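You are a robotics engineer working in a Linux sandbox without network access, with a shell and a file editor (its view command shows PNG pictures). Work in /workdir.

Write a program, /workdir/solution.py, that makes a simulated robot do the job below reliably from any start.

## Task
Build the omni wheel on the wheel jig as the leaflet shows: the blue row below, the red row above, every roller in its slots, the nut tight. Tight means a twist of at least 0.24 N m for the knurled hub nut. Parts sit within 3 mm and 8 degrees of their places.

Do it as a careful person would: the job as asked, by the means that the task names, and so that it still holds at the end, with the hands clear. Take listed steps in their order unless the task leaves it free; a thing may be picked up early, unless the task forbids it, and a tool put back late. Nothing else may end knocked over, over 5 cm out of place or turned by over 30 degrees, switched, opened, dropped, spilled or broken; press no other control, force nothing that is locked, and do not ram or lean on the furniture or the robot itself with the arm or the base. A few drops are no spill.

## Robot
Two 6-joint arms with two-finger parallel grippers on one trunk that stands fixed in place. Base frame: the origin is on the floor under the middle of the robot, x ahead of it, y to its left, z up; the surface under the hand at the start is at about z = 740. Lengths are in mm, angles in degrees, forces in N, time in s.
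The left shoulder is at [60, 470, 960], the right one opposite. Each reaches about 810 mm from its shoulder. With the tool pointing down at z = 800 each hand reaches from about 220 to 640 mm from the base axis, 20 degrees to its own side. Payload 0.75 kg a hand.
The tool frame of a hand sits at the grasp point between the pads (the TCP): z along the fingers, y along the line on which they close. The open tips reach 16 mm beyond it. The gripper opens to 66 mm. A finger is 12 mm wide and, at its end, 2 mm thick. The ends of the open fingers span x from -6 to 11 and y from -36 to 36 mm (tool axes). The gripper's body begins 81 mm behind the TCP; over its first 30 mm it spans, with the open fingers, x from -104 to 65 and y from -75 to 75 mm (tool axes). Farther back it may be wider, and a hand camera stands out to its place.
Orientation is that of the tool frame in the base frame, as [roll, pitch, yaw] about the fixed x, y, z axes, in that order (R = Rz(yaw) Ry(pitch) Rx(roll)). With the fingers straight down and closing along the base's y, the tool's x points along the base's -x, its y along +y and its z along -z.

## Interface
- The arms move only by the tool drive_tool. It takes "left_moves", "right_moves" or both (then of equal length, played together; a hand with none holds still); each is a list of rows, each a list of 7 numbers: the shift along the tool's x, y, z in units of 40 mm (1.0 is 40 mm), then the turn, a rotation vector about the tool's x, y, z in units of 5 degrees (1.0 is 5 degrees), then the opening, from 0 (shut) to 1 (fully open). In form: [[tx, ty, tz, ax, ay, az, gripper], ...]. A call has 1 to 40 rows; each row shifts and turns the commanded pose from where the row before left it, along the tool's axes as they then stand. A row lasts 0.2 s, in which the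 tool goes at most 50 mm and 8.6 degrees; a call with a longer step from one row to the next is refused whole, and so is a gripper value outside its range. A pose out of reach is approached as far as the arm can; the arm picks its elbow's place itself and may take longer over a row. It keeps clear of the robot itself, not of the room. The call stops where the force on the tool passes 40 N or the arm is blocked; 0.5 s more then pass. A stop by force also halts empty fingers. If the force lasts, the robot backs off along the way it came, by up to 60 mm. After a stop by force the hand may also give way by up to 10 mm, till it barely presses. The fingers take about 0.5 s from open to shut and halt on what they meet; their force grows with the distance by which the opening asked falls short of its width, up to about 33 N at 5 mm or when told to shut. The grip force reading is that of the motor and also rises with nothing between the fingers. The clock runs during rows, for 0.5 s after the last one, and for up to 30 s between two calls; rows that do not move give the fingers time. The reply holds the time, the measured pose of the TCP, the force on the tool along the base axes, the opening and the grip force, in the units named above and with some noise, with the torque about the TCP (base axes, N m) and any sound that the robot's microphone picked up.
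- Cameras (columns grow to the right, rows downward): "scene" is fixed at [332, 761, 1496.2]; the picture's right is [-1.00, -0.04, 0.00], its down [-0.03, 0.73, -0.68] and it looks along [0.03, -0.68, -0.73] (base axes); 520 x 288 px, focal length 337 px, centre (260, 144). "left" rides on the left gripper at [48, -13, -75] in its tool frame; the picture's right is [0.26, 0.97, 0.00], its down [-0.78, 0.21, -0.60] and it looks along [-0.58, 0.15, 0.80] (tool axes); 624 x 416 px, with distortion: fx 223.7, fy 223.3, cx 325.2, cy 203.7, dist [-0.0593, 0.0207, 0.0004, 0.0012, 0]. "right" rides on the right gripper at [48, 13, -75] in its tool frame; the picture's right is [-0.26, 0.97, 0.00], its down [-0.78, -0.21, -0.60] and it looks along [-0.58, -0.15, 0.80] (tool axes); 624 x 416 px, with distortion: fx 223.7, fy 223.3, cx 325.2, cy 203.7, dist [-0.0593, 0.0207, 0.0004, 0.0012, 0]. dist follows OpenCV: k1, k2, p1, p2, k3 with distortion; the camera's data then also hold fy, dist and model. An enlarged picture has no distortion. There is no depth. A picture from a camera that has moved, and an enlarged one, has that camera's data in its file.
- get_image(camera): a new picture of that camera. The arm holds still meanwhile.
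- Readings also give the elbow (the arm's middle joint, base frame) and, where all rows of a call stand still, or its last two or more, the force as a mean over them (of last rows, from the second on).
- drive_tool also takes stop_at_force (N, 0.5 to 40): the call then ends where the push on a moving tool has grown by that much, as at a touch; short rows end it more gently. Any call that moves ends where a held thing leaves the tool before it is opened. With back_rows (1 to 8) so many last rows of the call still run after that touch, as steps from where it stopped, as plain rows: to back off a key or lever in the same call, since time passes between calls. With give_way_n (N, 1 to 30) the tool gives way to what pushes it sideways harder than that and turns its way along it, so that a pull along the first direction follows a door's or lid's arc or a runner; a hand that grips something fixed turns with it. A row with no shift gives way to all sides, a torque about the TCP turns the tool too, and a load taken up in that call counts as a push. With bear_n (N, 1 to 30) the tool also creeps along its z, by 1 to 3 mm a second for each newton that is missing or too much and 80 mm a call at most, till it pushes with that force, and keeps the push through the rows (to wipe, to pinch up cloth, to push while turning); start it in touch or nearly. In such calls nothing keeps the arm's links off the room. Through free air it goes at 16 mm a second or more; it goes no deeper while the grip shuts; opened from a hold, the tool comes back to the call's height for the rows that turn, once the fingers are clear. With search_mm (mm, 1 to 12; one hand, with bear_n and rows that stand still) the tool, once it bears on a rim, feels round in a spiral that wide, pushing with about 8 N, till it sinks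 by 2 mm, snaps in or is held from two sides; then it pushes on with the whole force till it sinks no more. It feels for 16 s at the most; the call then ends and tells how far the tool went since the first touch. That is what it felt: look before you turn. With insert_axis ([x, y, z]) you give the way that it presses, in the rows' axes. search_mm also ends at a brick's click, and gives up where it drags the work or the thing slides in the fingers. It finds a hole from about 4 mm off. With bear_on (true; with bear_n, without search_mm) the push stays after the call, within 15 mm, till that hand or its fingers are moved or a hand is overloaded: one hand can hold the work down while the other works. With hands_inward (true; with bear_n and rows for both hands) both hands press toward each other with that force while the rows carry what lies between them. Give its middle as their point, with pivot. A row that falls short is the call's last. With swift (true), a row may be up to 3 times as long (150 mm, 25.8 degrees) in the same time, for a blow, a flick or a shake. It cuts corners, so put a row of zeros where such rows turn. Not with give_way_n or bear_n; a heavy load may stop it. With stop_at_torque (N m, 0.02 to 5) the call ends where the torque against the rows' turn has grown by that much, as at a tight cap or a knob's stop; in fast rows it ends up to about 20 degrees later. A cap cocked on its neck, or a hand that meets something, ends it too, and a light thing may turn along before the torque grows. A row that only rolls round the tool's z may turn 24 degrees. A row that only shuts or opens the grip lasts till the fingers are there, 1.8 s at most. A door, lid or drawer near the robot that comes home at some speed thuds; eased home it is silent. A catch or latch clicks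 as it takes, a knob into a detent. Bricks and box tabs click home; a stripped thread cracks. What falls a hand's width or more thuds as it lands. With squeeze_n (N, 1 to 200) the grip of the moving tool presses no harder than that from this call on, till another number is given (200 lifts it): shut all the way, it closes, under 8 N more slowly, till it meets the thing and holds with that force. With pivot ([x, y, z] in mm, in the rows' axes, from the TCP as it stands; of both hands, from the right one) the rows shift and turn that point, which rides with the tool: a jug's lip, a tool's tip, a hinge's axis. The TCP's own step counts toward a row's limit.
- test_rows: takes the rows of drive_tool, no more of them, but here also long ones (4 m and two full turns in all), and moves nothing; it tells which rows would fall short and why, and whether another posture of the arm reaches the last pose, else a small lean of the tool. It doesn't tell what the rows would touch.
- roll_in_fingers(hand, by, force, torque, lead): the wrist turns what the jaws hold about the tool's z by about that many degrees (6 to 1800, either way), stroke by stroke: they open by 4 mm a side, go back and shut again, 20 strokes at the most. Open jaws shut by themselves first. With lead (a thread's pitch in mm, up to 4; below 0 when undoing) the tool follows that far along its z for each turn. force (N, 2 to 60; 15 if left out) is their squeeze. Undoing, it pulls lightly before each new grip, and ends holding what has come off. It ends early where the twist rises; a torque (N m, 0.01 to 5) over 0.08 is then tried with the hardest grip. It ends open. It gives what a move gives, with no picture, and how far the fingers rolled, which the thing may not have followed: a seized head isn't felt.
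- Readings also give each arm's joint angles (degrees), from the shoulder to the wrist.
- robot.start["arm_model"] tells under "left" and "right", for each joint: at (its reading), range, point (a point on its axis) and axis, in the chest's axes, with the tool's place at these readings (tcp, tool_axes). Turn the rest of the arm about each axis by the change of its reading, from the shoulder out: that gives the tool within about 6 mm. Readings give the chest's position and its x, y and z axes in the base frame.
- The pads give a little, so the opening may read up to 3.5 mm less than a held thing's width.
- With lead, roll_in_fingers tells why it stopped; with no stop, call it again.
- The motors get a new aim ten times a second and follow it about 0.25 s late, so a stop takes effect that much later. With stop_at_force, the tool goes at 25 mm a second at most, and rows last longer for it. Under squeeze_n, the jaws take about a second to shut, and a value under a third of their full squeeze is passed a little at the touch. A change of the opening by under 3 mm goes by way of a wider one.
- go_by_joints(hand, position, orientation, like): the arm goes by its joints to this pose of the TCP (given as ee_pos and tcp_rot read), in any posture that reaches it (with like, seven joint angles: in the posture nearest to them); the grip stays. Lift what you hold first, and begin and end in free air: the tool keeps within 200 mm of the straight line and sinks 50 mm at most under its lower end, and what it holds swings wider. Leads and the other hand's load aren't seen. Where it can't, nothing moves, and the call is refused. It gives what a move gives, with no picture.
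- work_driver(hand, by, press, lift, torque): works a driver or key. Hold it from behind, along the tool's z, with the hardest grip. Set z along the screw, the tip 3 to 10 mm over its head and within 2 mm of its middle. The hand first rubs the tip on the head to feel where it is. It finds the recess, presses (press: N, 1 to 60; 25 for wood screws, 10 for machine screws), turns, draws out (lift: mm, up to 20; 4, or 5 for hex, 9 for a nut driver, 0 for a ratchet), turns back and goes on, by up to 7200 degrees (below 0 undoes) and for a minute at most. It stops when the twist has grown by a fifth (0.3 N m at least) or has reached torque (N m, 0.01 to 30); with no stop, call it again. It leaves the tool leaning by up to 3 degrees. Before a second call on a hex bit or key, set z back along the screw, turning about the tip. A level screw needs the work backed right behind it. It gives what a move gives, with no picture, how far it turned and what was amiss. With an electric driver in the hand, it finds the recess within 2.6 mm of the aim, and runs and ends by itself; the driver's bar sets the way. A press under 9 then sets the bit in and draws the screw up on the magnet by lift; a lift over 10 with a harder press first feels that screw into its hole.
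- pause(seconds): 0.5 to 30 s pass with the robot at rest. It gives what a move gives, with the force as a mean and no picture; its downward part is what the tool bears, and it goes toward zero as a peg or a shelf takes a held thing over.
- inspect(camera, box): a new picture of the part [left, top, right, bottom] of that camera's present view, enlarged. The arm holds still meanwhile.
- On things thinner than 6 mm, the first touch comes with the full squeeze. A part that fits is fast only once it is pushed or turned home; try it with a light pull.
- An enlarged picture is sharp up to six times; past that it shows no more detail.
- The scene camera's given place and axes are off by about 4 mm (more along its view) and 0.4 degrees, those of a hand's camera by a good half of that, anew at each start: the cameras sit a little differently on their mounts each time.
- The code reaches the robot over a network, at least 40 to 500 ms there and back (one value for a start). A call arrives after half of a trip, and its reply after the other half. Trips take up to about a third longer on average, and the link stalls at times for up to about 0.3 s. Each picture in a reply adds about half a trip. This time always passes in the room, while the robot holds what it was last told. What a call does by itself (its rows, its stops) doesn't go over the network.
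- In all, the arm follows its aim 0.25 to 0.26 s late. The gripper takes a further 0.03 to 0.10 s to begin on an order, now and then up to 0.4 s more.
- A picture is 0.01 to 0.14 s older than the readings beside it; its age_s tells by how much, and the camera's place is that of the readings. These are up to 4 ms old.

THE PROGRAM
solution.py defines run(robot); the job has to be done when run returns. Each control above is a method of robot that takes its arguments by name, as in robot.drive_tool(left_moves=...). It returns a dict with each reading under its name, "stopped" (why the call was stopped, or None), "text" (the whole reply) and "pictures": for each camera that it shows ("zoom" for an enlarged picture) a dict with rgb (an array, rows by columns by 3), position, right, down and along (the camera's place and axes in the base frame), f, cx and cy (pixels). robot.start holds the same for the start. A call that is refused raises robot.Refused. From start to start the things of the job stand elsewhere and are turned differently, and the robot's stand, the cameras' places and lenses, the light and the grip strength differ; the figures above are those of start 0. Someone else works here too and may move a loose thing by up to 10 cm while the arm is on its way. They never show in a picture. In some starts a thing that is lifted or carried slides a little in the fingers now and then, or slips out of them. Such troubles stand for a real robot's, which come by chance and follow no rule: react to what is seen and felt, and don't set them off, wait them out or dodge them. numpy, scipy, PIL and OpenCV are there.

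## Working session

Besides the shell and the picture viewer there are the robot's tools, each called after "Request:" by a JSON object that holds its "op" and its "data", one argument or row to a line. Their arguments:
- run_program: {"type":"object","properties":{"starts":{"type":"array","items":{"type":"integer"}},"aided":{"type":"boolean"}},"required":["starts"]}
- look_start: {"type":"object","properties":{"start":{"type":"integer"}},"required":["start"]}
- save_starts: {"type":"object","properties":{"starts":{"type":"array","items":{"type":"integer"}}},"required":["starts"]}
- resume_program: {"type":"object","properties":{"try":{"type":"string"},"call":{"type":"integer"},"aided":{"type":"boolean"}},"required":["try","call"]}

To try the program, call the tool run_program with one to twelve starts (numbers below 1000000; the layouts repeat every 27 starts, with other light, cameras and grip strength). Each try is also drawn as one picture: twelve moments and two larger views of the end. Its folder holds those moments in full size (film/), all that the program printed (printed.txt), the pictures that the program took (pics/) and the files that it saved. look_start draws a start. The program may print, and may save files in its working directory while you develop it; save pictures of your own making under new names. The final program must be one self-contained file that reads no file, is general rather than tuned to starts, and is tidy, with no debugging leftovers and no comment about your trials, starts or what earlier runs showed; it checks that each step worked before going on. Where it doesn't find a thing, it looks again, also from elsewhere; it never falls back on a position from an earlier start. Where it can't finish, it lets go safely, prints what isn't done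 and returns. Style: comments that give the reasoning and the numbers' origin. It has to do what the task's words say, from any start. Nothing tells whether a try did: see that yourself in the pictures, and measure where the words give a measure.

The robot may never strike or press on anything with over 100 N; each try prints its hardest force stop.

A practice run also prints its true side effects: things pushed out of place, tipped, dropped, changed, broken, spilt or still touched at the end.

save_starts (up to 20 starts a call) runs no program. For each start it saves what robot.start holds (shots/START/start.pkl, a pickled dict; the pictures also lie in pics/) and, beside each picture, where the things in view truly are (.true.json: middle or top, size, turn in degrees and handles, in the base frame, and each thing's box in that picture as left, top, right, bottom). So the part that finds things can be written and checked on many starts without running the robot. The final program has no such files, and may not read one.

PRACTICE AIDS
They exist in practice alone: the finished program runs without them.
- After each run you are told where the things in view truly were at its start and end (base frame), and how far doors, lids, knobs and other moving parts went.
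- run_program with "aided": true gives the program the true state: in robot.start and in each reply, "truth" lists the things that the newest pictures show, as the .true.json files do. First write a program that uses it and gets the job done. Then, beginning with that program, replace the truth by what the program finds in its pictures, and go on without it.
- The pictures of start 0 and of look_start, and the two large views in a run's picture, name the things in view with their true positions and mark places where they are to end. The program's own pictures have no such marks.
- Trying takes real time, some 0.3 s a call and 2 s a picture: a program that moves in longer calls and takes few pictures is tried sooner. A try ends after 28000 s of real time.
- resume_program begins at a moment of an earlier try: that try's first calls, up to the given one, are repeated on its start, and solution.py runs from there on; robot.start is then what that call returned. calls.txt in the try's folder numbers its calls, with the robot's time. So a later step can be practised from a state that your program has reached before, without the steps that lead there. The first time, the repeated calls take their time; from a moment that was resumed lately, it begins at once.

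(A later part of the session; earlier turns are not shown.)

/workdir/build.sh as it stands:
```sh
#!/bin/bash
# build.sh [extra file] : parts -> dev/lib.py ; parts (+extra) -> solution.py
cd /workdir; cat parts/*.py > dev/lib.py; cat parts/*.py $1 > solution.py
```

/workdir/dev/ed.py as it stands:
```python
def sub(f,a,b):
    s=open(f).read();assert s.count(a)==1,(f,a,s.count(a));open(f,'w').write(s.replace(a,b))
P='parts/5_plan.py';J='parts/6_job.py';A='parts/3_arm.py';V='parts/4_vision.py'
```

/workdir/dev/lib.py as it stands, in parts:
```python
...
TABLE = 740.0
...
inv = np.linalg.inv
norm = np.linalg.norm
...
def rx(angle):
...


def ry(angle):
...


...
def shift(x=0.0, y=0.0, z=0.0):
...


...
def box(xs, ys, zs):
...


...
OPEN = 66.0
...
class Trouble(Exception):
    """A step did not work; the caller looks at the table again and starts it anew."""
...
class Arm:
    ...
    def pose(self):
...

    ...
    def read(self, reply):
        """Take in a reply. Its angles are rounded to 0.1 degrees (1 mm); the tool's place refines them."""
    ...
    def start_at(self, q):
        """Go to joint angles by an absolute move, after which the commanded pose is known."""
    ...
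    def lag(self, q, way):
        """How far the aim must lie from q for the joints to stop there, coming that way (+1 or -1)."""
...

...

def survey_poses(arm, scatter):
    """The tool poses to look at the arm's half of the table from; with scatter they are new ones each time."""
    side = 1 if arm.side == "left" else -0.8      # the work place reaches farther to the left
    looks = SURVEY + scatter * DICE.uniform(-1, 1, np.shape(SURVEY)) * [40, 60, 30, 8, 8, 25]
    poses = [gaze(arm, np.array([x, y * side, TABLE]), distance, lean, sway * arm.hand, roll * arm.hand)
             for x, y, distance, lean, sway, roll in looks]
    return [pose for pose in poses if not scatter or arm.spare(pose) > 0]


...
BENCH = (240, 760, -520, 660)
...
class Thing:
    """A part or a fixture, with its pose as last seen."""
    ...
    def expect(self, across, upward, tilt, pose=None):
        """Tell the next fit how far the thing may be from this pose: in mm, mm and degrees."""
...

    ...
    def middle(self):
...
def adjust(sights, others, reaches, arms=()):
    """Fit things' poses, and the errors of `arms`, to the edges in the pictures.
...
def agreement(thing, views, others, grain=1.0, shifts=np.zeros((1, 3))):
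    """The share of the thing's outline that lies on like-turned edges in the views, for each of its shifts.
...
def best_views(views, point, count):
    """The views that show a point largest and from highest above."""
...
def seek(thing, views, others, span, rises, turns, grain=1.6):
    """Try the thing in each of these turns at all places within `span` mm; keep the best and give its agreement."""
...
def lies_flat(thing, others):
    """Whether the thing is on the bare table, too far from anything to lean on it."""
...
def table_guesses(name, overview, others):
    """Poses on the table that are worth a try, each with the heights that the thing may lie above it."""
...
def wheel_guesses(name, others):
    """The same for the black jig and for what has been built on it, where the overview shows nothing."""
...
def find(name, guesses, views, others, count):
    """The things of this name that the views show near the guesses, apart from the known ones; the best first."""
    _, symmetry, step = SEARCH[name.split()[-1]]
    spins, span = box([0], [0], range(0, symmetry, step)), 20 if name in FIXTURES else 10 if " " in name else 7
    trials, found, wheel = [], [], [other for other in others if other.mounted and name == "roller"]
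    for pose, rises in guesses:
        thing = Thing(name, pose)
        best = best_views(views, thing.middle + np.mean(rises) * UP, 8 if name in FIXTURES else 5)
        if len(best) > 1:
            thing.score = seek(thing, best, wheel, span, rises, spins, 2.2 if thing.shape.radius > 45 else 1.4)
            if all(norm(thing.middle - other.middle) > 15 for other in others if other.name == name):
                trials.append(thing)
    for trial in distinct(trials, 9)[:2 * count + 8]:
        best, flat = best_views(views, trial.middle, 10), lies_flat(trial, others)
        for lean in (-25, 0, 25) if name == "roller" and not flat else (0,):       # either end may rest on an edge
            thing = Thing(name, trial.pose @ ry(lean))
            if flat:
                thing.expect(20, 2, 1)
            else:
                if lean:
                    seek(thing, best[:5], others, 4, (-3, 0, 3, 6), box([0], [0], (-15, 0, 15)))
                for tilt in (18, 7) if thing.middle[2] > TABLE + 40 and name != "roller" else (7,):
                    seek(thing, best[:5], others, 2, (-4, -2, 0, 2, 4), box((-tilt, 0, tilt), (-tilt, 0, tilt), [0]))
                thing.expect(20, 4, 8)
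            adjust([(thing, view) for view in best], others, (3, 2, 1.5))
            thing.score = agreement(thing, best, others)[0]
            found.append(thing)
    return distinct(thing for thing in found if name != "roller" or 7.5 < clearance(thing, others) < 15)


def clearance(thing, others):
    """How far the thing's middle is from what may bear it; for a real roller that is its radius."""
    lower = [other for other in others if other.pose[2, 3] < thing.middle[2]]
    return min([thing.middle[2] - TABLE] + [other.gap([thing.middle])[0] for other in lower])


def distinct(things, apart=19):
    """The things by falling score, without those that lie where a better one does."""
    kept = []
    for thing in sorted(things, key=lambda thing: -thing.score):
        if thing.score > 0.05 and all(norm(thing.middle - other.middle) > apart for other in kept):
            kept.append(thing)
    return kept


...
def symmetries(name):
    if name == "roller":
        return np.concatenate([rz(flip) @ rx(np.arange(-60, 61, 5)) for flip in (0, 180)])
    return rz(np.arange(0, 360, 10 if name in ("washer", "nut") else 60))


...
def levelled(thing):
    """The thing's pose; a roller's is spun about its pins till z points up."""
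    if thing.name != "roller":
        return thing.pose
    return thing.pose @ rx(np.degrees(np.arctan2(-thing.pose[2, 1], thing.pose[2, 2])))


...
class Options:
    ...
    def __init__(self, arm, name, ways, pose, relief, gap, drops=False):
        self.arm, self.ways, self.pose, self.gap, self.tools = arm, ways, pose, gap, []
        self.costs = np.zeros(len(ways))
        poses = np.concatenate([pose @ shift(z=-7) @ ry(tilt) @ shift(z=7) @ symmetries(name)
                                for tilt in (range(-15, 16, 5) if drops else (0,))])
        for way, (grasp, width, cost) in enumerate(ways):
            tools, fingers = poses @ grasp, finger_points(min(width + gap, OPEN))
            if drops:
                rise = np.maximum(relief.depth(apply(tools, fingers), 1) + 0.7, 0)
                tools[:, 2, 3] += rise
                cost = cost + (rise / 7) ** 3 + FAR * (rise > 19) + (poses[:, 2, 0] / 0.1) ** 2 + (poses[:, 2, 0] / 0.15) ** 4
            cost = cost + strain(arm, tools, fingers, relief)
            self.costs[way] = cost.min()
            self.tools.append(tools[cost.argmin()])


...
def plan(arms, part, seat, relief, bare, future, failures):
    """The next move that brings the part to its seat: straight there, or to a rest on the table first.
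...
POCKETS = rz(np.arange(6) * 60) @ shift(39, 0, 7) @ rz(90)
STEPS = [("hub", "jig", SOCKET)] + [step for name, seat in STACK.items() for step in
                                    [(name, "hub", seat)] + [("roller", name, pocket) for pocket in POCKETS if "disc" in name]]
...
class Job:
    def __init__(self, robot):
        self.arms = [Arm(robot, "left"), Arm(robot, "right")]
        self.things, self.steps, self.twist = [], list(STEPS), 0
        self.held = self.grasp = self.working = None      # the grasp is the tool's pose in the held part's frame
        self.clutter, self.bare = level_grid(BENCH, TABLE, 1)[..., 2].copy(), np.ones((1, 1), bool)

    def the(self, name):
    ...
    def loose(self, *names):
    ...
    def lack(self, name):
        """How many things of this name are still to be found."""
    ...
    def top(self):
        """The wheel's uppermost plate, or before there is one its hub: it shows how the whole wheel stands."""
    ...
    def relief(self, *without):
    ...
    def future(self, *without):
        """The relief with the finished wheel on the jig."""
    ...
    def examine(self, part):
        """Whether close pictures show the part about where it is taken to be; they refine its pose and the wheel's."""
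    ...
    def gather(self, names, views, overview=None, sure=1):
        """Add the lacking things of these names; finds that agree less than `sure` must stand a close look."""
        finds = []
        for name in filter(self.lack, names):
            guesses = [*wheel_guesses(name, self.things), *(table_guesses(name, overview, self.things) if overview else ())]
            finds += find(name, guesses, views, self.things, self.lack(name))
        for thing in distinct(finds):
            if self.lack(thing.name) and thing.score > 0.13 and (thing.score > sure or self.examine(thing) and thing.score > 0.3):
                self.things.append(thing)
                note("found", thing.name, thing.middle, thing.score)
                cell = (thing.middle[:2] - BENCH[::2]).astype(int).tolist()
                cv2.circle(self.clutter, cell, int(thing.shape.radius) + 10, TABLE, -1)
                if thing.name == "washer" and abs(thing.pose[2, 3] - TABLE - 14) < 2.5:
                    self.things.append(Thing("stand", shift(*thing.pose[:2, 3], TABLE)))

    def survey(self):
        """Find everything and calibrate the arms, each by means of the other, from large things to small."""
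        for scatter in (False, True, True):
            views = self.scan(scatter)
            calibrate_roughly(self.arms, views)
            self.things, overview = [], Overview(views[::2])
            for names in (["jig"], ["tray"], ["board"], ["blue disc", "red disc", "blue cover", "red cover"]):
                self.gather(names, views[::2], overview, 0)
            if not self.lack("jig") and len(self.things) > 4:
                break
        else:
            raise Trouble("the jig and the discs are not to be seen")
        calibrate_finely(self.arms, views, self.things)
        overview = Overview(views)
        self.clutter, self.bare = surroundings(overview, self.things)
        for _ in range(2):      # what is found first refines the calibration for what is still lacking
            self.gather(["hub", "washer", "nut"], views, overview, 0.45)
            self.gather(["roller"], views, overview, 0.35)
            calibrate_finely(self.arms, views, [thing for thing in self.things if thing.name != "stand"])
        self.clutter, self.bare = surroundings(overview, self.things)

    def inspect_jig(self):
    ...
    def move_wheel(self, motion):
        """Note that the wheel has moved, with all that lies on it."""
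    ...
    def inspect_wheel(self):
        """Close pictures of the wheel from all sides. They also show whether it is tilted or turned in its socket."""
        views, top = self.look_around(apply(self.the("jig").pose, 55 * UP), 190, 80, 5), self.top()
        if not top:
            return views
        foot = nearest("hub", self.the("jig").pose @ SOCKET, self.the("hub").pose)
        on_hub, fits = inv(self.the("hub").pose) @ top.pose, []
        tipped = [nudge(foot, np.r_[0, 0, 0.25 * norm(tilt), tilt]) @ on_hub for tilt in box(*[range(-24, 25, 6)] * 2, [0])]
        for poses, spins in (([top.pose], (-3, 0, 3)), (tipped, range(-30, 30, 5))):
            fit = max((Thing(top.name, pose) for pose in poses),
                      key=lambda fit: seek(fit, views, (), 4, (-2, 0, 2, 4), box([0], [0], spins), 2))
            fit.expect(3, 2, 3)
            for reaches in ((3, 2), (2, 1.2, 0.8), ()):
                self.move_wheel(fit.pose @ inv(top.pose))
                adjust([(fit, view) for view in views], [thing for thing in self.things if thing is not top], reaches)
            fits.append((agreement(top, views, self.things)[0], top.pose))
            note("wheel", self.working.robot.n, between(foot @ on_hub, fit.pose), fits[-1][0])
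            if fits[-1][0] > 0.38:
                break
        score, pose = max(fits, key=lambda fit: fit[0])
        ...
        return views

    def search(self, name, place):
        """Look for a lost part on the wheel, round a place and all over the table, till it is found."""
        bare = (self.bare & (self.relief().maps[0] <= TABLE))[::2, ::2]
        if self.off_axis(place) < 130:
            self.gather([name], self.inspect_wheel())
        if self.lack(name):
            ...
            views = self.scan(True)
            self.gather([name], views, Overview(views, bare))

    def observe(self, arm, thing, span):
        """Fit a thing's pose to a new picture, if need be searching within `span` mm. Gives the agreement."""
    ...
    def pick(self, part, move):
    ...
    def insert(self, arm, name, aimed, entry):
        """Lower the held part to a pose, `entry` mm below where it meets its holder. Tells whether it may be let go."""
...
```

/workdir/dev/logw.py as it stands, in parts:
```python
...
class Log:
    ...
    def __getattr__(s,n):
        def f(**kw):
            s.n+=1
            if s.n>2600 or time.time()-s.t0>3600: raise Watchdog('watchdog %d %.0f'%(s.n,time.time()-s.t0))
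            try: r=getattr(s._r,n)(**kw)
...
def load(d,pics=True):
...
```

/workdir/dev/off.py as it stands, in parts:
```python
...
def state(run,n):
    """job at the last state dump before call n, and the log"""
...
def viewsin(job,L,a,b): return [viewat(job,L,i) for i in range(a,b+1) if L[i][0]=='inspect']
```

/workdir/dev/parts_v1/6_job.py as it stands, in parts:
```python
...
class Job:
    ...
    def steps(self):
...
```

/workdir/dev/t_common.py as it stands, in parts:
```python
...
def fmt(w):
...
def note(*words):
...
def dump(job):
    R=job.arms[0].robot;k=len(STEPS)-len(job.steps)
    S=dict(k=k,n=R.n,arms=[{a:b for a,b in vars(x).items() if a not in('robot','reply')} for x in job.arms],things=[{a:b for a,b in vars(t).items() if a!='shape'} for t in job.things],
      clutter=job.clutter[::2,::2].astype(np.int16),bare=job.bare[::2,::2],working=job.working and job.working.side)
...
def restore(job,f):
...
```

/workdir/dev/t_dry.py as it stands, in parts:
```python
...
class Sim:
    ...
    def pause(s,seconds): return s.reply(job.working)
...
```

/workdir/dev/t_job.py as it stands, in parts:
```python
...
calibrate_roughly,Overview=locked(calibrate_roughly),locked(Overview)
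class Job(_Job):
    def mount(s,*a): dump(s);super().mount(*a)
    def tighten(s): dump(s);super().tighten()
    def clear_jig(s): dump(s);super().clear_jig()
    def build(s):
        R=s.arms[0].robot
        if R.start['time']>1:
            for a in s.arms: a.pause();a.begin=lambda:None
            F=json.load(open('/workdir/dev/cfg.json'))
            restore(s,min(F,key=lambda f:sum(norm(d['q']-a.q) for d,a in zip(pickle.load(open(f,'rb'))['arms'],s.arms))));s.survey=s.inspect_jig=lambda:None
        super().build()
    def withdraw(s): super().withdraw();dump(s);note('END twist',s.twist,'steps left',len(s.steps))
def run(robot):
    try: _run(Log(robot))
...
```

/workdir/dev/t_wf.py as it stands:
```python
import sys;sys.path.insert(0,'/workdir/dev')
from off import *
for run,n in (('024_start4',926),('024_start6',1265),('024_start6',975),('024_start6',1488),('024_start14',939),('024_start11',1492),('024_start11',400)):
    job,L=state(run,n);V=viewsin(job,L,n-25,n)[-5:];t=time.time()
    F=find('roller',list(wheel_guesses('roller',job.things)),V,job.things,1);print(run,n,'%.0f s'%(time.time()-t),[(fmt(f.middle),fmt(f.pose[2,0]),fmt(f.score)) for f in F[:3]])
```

```bash
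cd /workdir; export OMP_NUM_THREADS=1; cat > /tmp/e3.py <<'E'
exec(open('/workdir/dev/ed.py').read())
s=open(J).read()
a=s.index('        for thing in distinct(finds):');b=s.index('    def survey')
s=s[:a]+'''        for thing in distinct(finds):
            if self.lack(thing.name) and thing.score > max(sure, 0.13):
                self.admit(thing)
            elif self.lack(thing.name) and thing.score > 0.12 and all(norm(thing.middle - other.middle) > 2 for other in self.doubtful):
                self.examine(thing)
                self.doubtful.append(thing)
                self.admit_doubtful(0.42)

    def admit(self, thing):
        self.things.append(thing)
        note("found", thing.name, thing.middle, thing.score)
        cell = (thing.middle[:2] - BENCH[::2]).astype(int).tolist()
        cv2.circle(self.clutter, cell, int(thing.shape.radius) + 10, TABLE, -1)
        if thing.name == "washer" and abs(thing.pose[2, 3] - TABLE - 14) < 2.5:
            self.things.append(Thing("stand", shift(*thing.pose[:2, 3], TABLE)))

    def admit_doubtful(self, least=0.3):
        """A roller on the black jig agrees no better than that plate's corners do, so it has to wait for better finds."""
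        for thing in distinct(self.doubtful):
            if thing.score > max(least, 0.4 * (thing.name != "roller")) and self.lack(thing.name) and all(
                    norm(thing.middle - other.middle) > 15 for other in self.things if other.name == thing.name):
                self.admit(thing)

'''+s[b:]
open(J,'w').write(s)
sub(J,'''self.things, self.steps, self.twist = [], list(STEPS), 0''','''self.things, self.doubtful, self.steps, self.twist = [], [], list(STEPS), 0''')
sub(J,'''thing.name != "stand"])
''','''thing.name != "stand"])
        self.admit_doubtful()
''')
sub(J,'''        bare = (self.bare & (self.relief().maps[0] <= TABLE))[::2, ::2]
''','''        self.doubtful, bare = [], (self.bare & (self.relief().maps[0] <= TABLE))[::2, ::2]
''')
sub(J,'''            self.gather([name], views, Overview(views, bare))
''','''            self.gather([name], views, Overview(views, bare))
        self.admit_doubtful()
''')
sub(J,'''            guesses = [*wheel_guesses(name, self.things), *(table_guesses(name, overview, self.things) if overview else ())]
''','''            guesses = [*wheel_guesses(name, self.things), *(table_guesses(name, overview, self.things) if overview else ())]
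''')
sub(J,'''            for reaches in ((3, 2), (2, 1.2, 0.8), ()):
                self.move_wheel(fit.pose @ inv(top.pose))
                adjust([(fit, view) for view in views], [thing for thing in self.things if thing is not top], reaches)
            fits.append((agreement(top, views, self.things)[0], top.pose))
''','''            for reaches in ((3, 2), (2, 1.2, 0.8)):
                self.move_wheel(fit.pose @ inv(top.pose))
                adjust([(fit, view) for view in views], others, reaches)
            fits.append((agreement(fit, views, others)[0], fit.pose))
''')
sub(J,'''        on_hub, fits = inv(self.the("hub").pose) @ top.pose, []
''','''        on_hub, others, fits = inv(self.the("hub").pose) @ top.pose, [thing for thing in self.things if thing is not top], []
''')
E
python3 /tmp/e3.py && ./build.sh "dev/t_common.py dev/t_job.py"; grep -n "" runs/024_start10/calls.txt | sed -n '841,848p' | cut -c1-120; ls runs/024_start10/state*; cat dev/cfg.json
```

```text
841:841 1431.0 s drive_tool
842:842 1431.8 s go_by_joints
843:843 1433.4 s drive_tool
844:844 1433.5 s inspect
845:845 1433.7 s inspect
846:846 1435.4 s drive_tool
847:847 1436.8 s drive_tool
848:848 1437.9 s drive_tool
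runs/024_start10/state0125.pkl
runs/024_start10/state0232.pkl
runs/024_start10/state0302.pkl
runs/024_start10/state0354.pkl
runs/024_start10/state0391.pkl
runs/024_start10/state0432.pkl
runs/024_start10/state0469.pkl
runs/024_start10/state0507.pkl
runs/024_start10/state0550.pkl
runs/024_start10/state0589.pkl
runs/024_start10/state0659.pkl
runs/024_start10/state0707.pkl
runs/024_start10/state0788.pkl
runs/024_start10/state0823.pkl
{"last":18}
```

```bash
cd /workdir; export OMP_NUM_THREADS=1; python3 - <<'E'
exec(open('/workdir/dev/ed.py').read())
sub('dev/logw.py','s.n>2600 or time.time()-s.t0>3600','s.n>2800 or time.time()-s.t0>4500')
sub('dev/t_job.py','''            F=json.load(open('/workdir/dev/cfg.json'))
            restore(s,min(F,key=lambda f:sum(norm(d['q']-a.q) for d,a in zip(pickle.load(open(f,'rb'))['arms'],s.arms))));s.survey=s.inspect_jig=lambda:None
''','''            F=json.load(open('/workdir/dev/cfg.json'))
            restore(s,F['state']);s.survey=s.inspect_jig=lambda:None
            for a in s.arms: a.pause();a.opening=OPEN;a.start_at(a.q+a.lag(a.q,0))
            exec(F['code'],globals(),{'s':s})
''')
sub('dev/t_job.py','''    def mount(s,*a): dump(s);super().mount(*a)
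''','''    stop=99
    def mount(s,*a):
        if s.steps and a[0]==s.steps[0][0]: dump(s)
        if len(STEPS)-len(s.steps)>=s.stop: raise Trouble('test over')
        super().mount(*a)
''')
import json
json.dump(dict(state='/workdir/runs/024_start10/state0823.pkl',code="s.things.remove(min(s.loose('roller'),key=lambda t:norm(t.middle-[467,184,761])));s.inspect_wheel();s.stop=13"),open('dev/cfg.json','w'))
E
./build.sh "dev/t_common.py dev/t_job.py"; (timeout 280 python3 dev/t_dry.py 024_start6 > /tmp/d1.txt 2>&1 & timeout 280 python3 dev/t_dry.py 024_start10 > /tmp/d2.txt 2>&1; wait); cat /tmp/d1.txt /tmp/d2.txt | cut -c1-330
```

```text
doubtful roller [ 632.92 -306.75  751.57] 0.289093472767309
socket [15.3 52.4] 90.37 [0.0 0.0 0.0 -0.0 0.1 -0.0]
== stroke 784 right 14.78 90 36.00
024_start6 j62 t69 b39 b50 r48 r45 b42 n85 w79 h53 r55 r54 r54 r54 r50 r48 r44 r42 r41 r38 r36 r50 rR19* rL7* hR2 bL3 rL4 rR3 rR5 rL8 rR8 rL9 bL2 rL3 rR8 rR8 rR11* rL4 rR5 rR4 rR16 rL2 wL4 nR3 calls 1029 sim 2722 cpu 91 mem 400 0.38324389807267584
doubtful roller [549.98 164.27 761.44] 0.3359047137184158
socket [71.7 23.6] -0.25 [0.1 -0.1 -0.3 -0.1 0.0 -0.1]
== stroke 817 left 5.23 240 0.26
024_start10 j65 t82 b32 r47 b45 b44 r37 w73 n69 h52 r59 r53 r51 r51 r48 r48 r45 r43 r41 r39 r38 r50 rL27* rL6* rL21* rL18* hL0 bL0 rL3 rL2 rL3 rL3 rL4 rL4 bL0 rL0 rL4 rR10* rL4 rL17 rR13* rL3 rR9* rL2 rR9 rL0 wL1 nL0 calls 983 sim 2444 cpu 102 mem 405 0.36703860275473366
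```

Request:
{"op": "resume_program", "data": {
  "try": "024_start10",
  "call": 891
}}

```text
start 10: the program ran to its end; ended at 1548 s after 21 calls; force stops 0; side effects: none; picture: runs/025_start10/film.png
truly, at the start (base frame, mm): hexagon hub middle [337.0, 35.0, 776.0], turned 85.0 degrees; blue slotted disc middle [417.0, 282.0, 758.0], turned -82.0 degrees; blue cover disc middle [386.0, 444.0, 755.0], turned 135.0 degrees; rubber roller middle [550.0, 168.0, 761.0], turned 118.0 degrees; rubber roller middle [467.0, 187.0, 761.0], turned 54.0 degrees; rubber roller middle [614.0, 18.0, 751.0], turned 84.0 degrees; rubber roller middle [393.0, 84.0, 751.0], turned -100.0 degrees; rubber roller middle [679.0, -179.0, 751.0], turned 179.0 degrees; rubber roller middle [556.0, -104.0, 759.0], turned -132.0 degrees; red slotted disc middle [543.0, 282.0, 758.0], turned -71.0 degrees; red cover disc middle [627.0, 425.0, 748.0], turned -90.0 degrees; rubber roller middle [455.0, -30.0, 759.0], turned 65.0 degrees; rubber roller middle [615.0, 175.0, 751.0], turned -109.0 degrees; rubber roller middle [325.0, -90.0, 751.0], turned 93.0 degrees; rubber roller middle [515.0, 100.0, 761.0], turned 0.0 degrees; rubber roller middle [554.0, -202.0, 751.0], turned 131.0 degrees
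truly, at the end (base frame, mm): hexagon hub middle [510.0, 148.0, 808.0], turned 10.0 degrees; blue slotted disc middle [507.0, 143.0, 788.0], turned -169.0 degrees; blue cover disc middle [509.0, 146.0, 800.0], turned -107.0 degrees; rubber roller middle [470.0, 138.0, 797.0], turned -173.0 degrees; rubber roller middle [673.0, 192.0, 757.0], turned 143.0 degrees; rubber roller middle [497.0, 108.0, 801.0], turned 72.0 degrees; rubber roller middle [520.0, 179.0, 779.0], turned -107.0 degrees; rubber roller middle [679.0, -179.0, 751.0], turned 179.0 degrees; rubber roller middle [556.0, -104.0, 759.0], turned -132.0 degrees; red slotted disc middle [511.0, 149.0, 812.0], turned 162.0 degrees; red cover disc middle [627.0, 425.0, 748.0], turned -90.0 degrees; rubber roller middle [521.0, 114.0, 822.0], turned -179.0 degrees; rubber roller middle [549.0, 139.0, 811.0], turned 166.0 degrees; rubber roller middle [535.0, 116.0, 793.0], turned -30.0 degrees; rubber roller middle [481.0, 172.0, 786.0], turned -170.0 degrees; rubber roller middle [554.0, -202.0, 751.0], turned 131.0 degrees
AttributeError("Can't get local object 'Job.build.<locals>.<lambda>'")
```

```bash
cd /workdir; sed -i "s/if a not in('robot','reply')/if a not in('robot','reply','begin')/" dev/t_common.py; ./build.sh "dev/t_common.py dev/t_job.py"; rm -f /tmp/m1.png; python3 dev/show.py 3 0.7 024_start10 937x3
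```

```text
(no output)
```

Request:
{"op": "resume_program", "data": {
  "try": "024_start10",
  "call": 891
}}

```text
start 10: the program ran to its end; ended at 1781 s after 136 calls; force stops 0; side effects: none; picture: runs/026_start10/film.png
truly, at the start (base frame, mm): hexagon hub middle [337.0, 35.0, 776.0], turned 85.0 degrees; blue slotted disc middle [417.0, 282.0, 758.0], turned -82.0 degrees; blue cover disc middle [386.0, 444.0, 755.0], turned 135.0 degrees; rubber roller middle [550.0, 168.0, 761.0], turned 118.0 degrees; rubber roller middle [467.0, 187.0, 761.0], turned 54.0 degrees; rubber roller middle [614.0, 18.0, 751.0], turned 84.0 degrees; rubber roller middle [393.0, 84.0, 751.0], turned -100.0 degrees; rubber roller middle [679.0, -179.0, 751.0], turned 179.0 degrees; rubber roller middle [556.0, -104.0, 759.0], turned -132.0 degrees; red slotted disc middle [543.0, 282.0, 758.0], turned -71.0 degrees; red cover disc middle [627.0, 425.0, 748.0], turned -90.0 degrees; rubber roller middle [455.0, -30.0, 759.0], turned 65.0 degrees; rubber roller middle [615.0, 175.0, 751.0], turned -109.0 degrees; rubber roller middle [325.0, -90.0, 751.0], turned 93.0 degrees; rubber roller middle [515.0, 100.0, 761.0], turned 0.0 degrees; rubber roller middle [554.0, -202.0, 751.0], turned 131.0 degrees
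truly, at the end (base frame, mm): hexagon hub middle [510.0, 145.0, 804.0], turned 27.0 degrees; blue slotted disc middle [510.0, 145.0, 783.0], turned -152.0 degrees; blue cover disc middle [510.0, 145.0, 795.0], turned -92.0 degrees; rubber roller middle [476.0, 128.0, 785.0], turned -152.0 degrees; rubber roller middle [673.0, 192.0, 757.0], turned 143.0 degrees; rubber roller middle [509.0, 107.0, 785.0], turned 88.0 degrees; rubber roller middle [513.0, 185.0, 785.0], turned -92.0 degrees; rubber roller middle [530.0, 178.0, 810.0], turned -122.0 degrees; rubber roller middle [556.0, -104.0, 759.0], turned -132.0 degrees; red slotted disc middle [510.0, 145.0, 808.0], turned 178.0 degrees; red cover disc middle [627.0, 425.0, 748.0], turned -90.0 degrees; rubber roller middle [529.0, 111.0, 810.0], turned 118.0 degrees; rubber roller middle [549.0, 145.0, 810.0], turned 177.0 degrees; rubber roller middle [544.0, 126.0, 785.0], turned -32.0 degrees; rubber roller middle [477.0, 166.0, 785.0], turned 148.0 degrees; rubber roller middle [545.0, 164.0, 785.0], turned -152.0 degrees
Not done, as test over. Still lacking: roller, roller, roller, red cover, washer, nut, tightening the nut.
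```

View /tmp/m1.png

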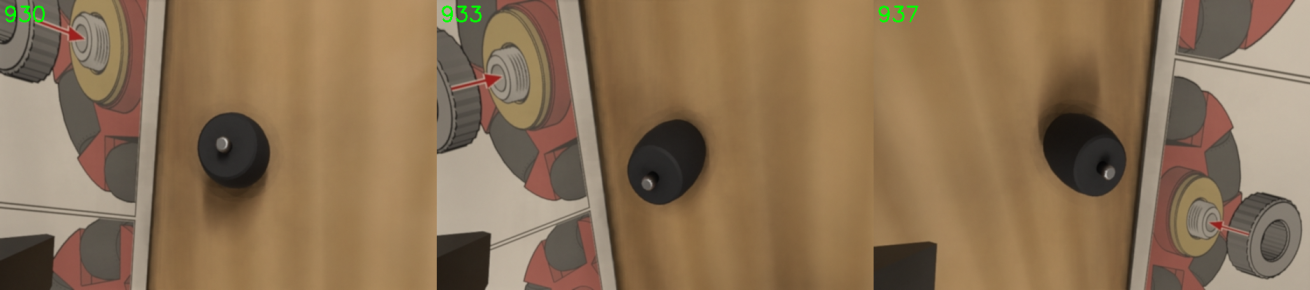

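```bash
cd /workdir; cut -c1-150 runs/026_start10/notes.txt | head -60
```

```text
wheel 842 [0.5 4.2 4.8 -1.1 -0.9 -4.6] 0.15
wheel 842 [0.3 3.0 3.4 -16.2 4.9 -16.7] 0.58
#### STATE 12 call 842 wall 25 cpu 4 mem 117
== level 842 [-4.1 -6.3 4.9 -16.2 4.9 -16.7] 0.41
  at 10 [-0.1 0.4 0.1 1.6] [-0.2 -0.5] 1.04
  at 4 [-0.2 0.1 -0.3 -1.6] [-0.1 -0.2] 0.20
  at 17 [-0.7 -0.0 -0.1 -0.6] [-0.5 -0.6] -0.78
  at 13 [-0.2 -0.3 -0.1 0.4] [-0.5 -0.6] -0.34
  at 10 [0.1 -0.8 -0.1 0.1] [-0.6 -0.6] 0.08
  at 5.00 [0.4 1.1 -0.1 -0.7] [-0.0 -0.4] -0.23
  at 0.00 [0.8 1.3 0.1 3.9] [-0.0 -0.5] 1.56
down [0.6 1.0 0.1 0.2] [-0.1 -0.3] 1.22
wheel 876 [0.1 0.4 -0.1 -0.3 -1.0 -0.9] 0.56
== plan 876 roller [678.1 -183.7 751.1] right 13.09 34.60 False [35.0 0.3]
saw 881 roller [-0.4 -0.2 0.3 -0.0 0.0 -0.1] 0.60
saw 883 roller [0.1 -0.0 0.6 -0.3 0.0 -0.3] 0.58
  at 21.15 [0.9 0.3 -0.1 0.1] [0.6 -0.2] 0.16
  at 13.15 [0.7 0.3 -0.1 2.4] [0.6 -0.2] 1.01
  at 6 [-0.8 -0.9 -0.1 -1.0] [0.2 0.1] 0.70
  at 2.50 [0.5 1.4 0.3 1.2] [0.7 -0.4] 1.15
  at 0 [0.1 -0.2 -0.1 -0.6] [0.6 -0.4] 0.93
closing [0.1 -0.2 -0.1 -0.6] 0.93
closed [-0.3 -1.1 -0.2 -1.1] 33.50 19.20
in hand 892 [0.9 0.2 -0.6 -1.3 0.0 -1.2] [68.5] [4.5 0.2 12.6] 33.50
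goal cost 0.04 0
in hand 897 [0.0 -0.0 -0.1 -0.2 0.0 -0.1] [61.9] [4.5 0.2 12.6] 33.50
  at 12 [0.4 0.0 0.1 1.0] [0.2 0.1] 0.85
  at 8 [0.1 -0.9 0.1 -0.3] [-0.1 0.2] 0.57
  at 5 [-0.7 -1.3 0.1 -0.6] [-0.3 0.3] 0.45
  at 2.00 [0.1 0.2 -0.1 1.1] [0.1 0.2] 0.36
  at 0.00 [0.6 1.3 -0.1 1.4] [0.4 0.0] 0.86
down [-0.1 0.2 -0.1 1.0] [0.1 0.2] 1.20
== plan 909 roller [330.0 0.0 751.0] left 2.46 34.60 True [5.0 0.5]
saw 916 roller [-0.8 2.2 0.2 -0.0 -0.6 0.3] 0.53
saw 918 roller [0.1 -0.4 0.3 0.0 0.2 0.0] 0.58
  at 21.55 [0.3 0.6 -0.1 0.2] [-0.2 -0.2] 1.42
  at 13.55 [-0.2 0.6 -0.1 -0.3] [-0.1 -0.2] 1.35
  at 6 [-0.5 -0.2 0.1 -0.3] [-0.3 -0.1] 1.33
  at 2.50 [-0.3 -0.4 0.1 0.7] [-0.3 -0.1] 1.65
  at 0 [-0.5 -0.2 -0.2 -0.0] [-0.2 -0.1] 1.58
closing [-0.5 -0.2 -0.2 -0.0] 1.58
closed [-0.5 0.2 -0.3 -2.3] 33.70 19.30
in hand 927 [0.1 0.1 -1.4 -3.9 0.0 0.1] [68.3] [3.3 0.1 10.3] 33.70
goal cost 5.91 0
in hand 932 [0.3 -0.1 -0.4 -1.6 -0.0 -0.4] [59.8] [3.5 0.0 10.0] 33.70
saw 933 red disc [0.5 -0.3 0.3 -0.4 0.1 -0.0] 0.49
  at 12 [0.9 -0.5 -0.1 3.4] [-1.1 -2.3] 2.20
  at 8 [-0.3 0.6 -0.1 -1.8] [-0.6 -1.7] 1.16
  at 5 [-0.7 0.7 -0.1 -1.0] [-0.5 -1.6] 0.82
  at 2.00 [-0.7 0.8 0.1 -1.9] [-0.4 -1.4] -0.13
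  at 0.00 [-0.4 0.6 0.1 0.2] [-0.4 -1.5] 0.06
down [-0.4 0.6 0.1 0.2] [-0.4 -1.5] 0.06
examined 951 roller [530.1 175.2 811.2] 0.50 3
   sits roller [0.9 0.4 0.9] 1.74
   sits roller [0.9 0.4 0.9] 1.74
#### STATE 13 call 951 wall 185 cpu 12 mem 125
#### STATE 13 call 957 wall 192 cpu 12 mem 125
END twist 0 steps left 6
```

```bash
cd /workdir; export OMP_NUM_THREADS=1; cat > /tmp/e4.py <<'E'
exec(open('/workdir/dev/ed.py').read())
s=open(V).read()
a=s.index('    for trial in distinct(trials, 9)[:2 * count + 8]:');b=s.index('def clearance')
s=s[:a]+'''    for trial in distinct(trials, 9)[:2 * count + 8]:
        leans = [0]
        if name == "roller":        # Either end may rest on an edge, and one that has fallen may stand on its pin.
            leans += [-25, 25] * (not lies_flat(trial, others)) + [90, -52, 52] * (count < 4)
        for lean in leans:
            thing = refine(trial, lean, best_views(views, trial.middle, 10), others)
            if name != "roller" or 7.5 < clearance(thing, others) < 15 + abs(lean) / 20:
                found.append(thing)
                if thing.score > 0.45:
                    break
        if sum(thing.score > 0.45 for thing in distinct(found)) >= count and name == "roller":
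            break
    return distinct(found)


def refine(trial, lean, views, others):
    """A thing fitted to the views, starting from a trial that is tipped by `lean`."""
    thing = Thing(trial.name, trial.pose @ ry(lean))
    if lean:
        seek(thing, views[:5], others, 3 + abs(lean) / 18, (-3, 0, 3, 6), box([0], [0], (-18, 0, 18)))
    if lean or not lies_flat(trial, others):
        for tilt in (18, 7) if thing.middle[2] > TABLE + 40 and thing.name != "roller" else (7,):
            seek(thing, views[:5], others, 2, (-4, -2, 0, 2, 4), box((-tilt, 0, tilt), (-tilt, 0, tilt), [0]))
        thing.expect(20, 4, 8)
    else:
        thing.expect(20, 2, 1)
    adjust([(thing, view) for view in views], others, (3, 2, 1.5))
    thing.score = agreement(thing, views, others)[0]
    return thing


'''+s[b:]
open(V,'w').write(s)
sub(P,'''rx(np.arange(-60, 61, 5)) for flip''','''rx(np.arange(0, 360, 5)) for flip''')
sub(P,'''    if thing.name != "roller":
        return thing.pose''','''    if thing.name != "roller" or abs(thing.pose[2, 0]) > 0.9:
        return thing.pose''')
sub(P,'''"""The thing's pose; a roller's is spun''','''"""The thing's pose; a lying roller's is spun''')
sub(P,'''        for way, (grasp, width, cost) in enumerate(ways):''','''        poses = poses[poses[:, 2, 2] + poses[:, 2, 0] ** 2 > 0.49]      # the hand comes from above
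        for way, (grasp, width, cost) in enumerate(ways):''')
E
python3 /tmp/e4.py && ./build.sh "dev/t_common.py dev/t_job.py"; python3 dev/t_wf.py; cat > dev/t_stand.py <<'E'
import sys;sys.path.insert(0,'/workdir/dev')
from off import *
job,L=state('024_start10',891);job.things.remove(min(job.loose('roller'),key=lambda t:norm(t.middle-[467,184,761])))
V=viewsin(job,L,903,918);print(len(V));t=time.time();bare=(job.bare & (job.relief().maps[0] <= TABLE))[::2, ::2]
F=find('roller',list(table_guesses('roller',Overview(V,bare),job.things)),V,job.things,1);print(time.time()-t,[(fmt(f.middle),fmt(f.pose[2,0]),fmt(f.score)) for f in F[:3]])
p=F[0];W=viewsin(job,L,927,937);job.look_around=lambda *a:W;job.examine(p);job.things.append(p)
for xy in (p.middle[:2].copy(),(420,30),(600,-250),(330,-200)):
  for lean in (0,38):
    q=Thing('roller',shift(*xy-p.middle[:2],-lean/16)@p.pose@ry(lean));t=time.time()
    m=plan(job.arms,q,job.top().pose@POCKETS[2],job.relief(p),job.bare,job.future(p),0);print(xy,lean,m.arm.side,fmt(m.cost),m.width,m.target[:3,3],np.degrees(np.arccos(-.9999*np.array([m.pick[2,2],m.place[2,2]]))),fmt(time.time()-t))
E
python3 dev/t_stand.py
```

```text
024_start4 926 37 s [('[534.4 -85.0 818.9]', '0.37', '0.57'), ('[542.4 -94.3 764.2]', '-0.78', '0.38'), ('[529.2 -7.7 764.8]', '-0.12', '0.19')]
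024_start6 1265 32 s [('[507.3 37.5 792.1]', '-0.37', '0.42'), ('[468.8 33.2 760.9]', '-0.80', '0.26'), ('[544.4 -43.6 758.5]', '-0.87', '0.22')]
024_start6 975 27 s [('[545.2 -27.6 795.7]', '0.25', '0.49')]
024_start6 1488 34 s [('[547.4 -2.9 817.9]', '0.38', '0.49'), ('[543.0 -43.5 759.0]', '0.12', '0.22'), ('[557.1 23.4 764.8]', '0.83', '0.11')]
024_start14 939 32 s [('[529.0 228.2 817.3]', '0.33', '0.45'), ('[536.9 152.4 758.6]', '-0.12', '0.31')]
024_start11 1492 25 s [('[473.1 47.1 817.1]', '0.34', '0.56')]
024_start11 400 29 s [('[479.0 65.9 783.6]', '-0.35', '0.23'), ('[511.4 84.8 784.0]', '0.20', '0.17'), ('[549.4 58.6 757.1]', '-0.30', '0.15')]
5
4.141462087631226 [('[674.1 188.3 757.6]', '-1.00', '0.53')]
examined 823 roller [673.6 188.8 758.2] 0.69 3
[673.56 188.8 ] 0 left 21.68 22.2 [529.34 175.89 810.29] [49.67 51.23] 2.71
[673.56 188.8 ] 38 left 28.01 22.2 [529.34 175.89 810.29] [42.41 49.43] 2.93
(420, 30) 0 left 20.60 22.2 [529.34 175.89 810.29] [50.08 51.23] 3.15
(420, 30) 38 left 18.01 22.2 [529.34 175.89 810.29] [12.09 50.4 ] 3.14
(600, -250) 0 right 71.37 24 [330.   0. 751.] [40.22 50.26] 4.14
(600, -250) 38 right 44.02 22.2 [335.  50. 751.] [37.84 54.16] 4.14
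(330, -200) 0 left 23.80 22.2 [529.34 175.89 810.29] [49.67 51.23] 3.14
(330, -200) 38 right 22.54 22.2 [335.  50. 751.] [26.89 25.01] 3.23
```

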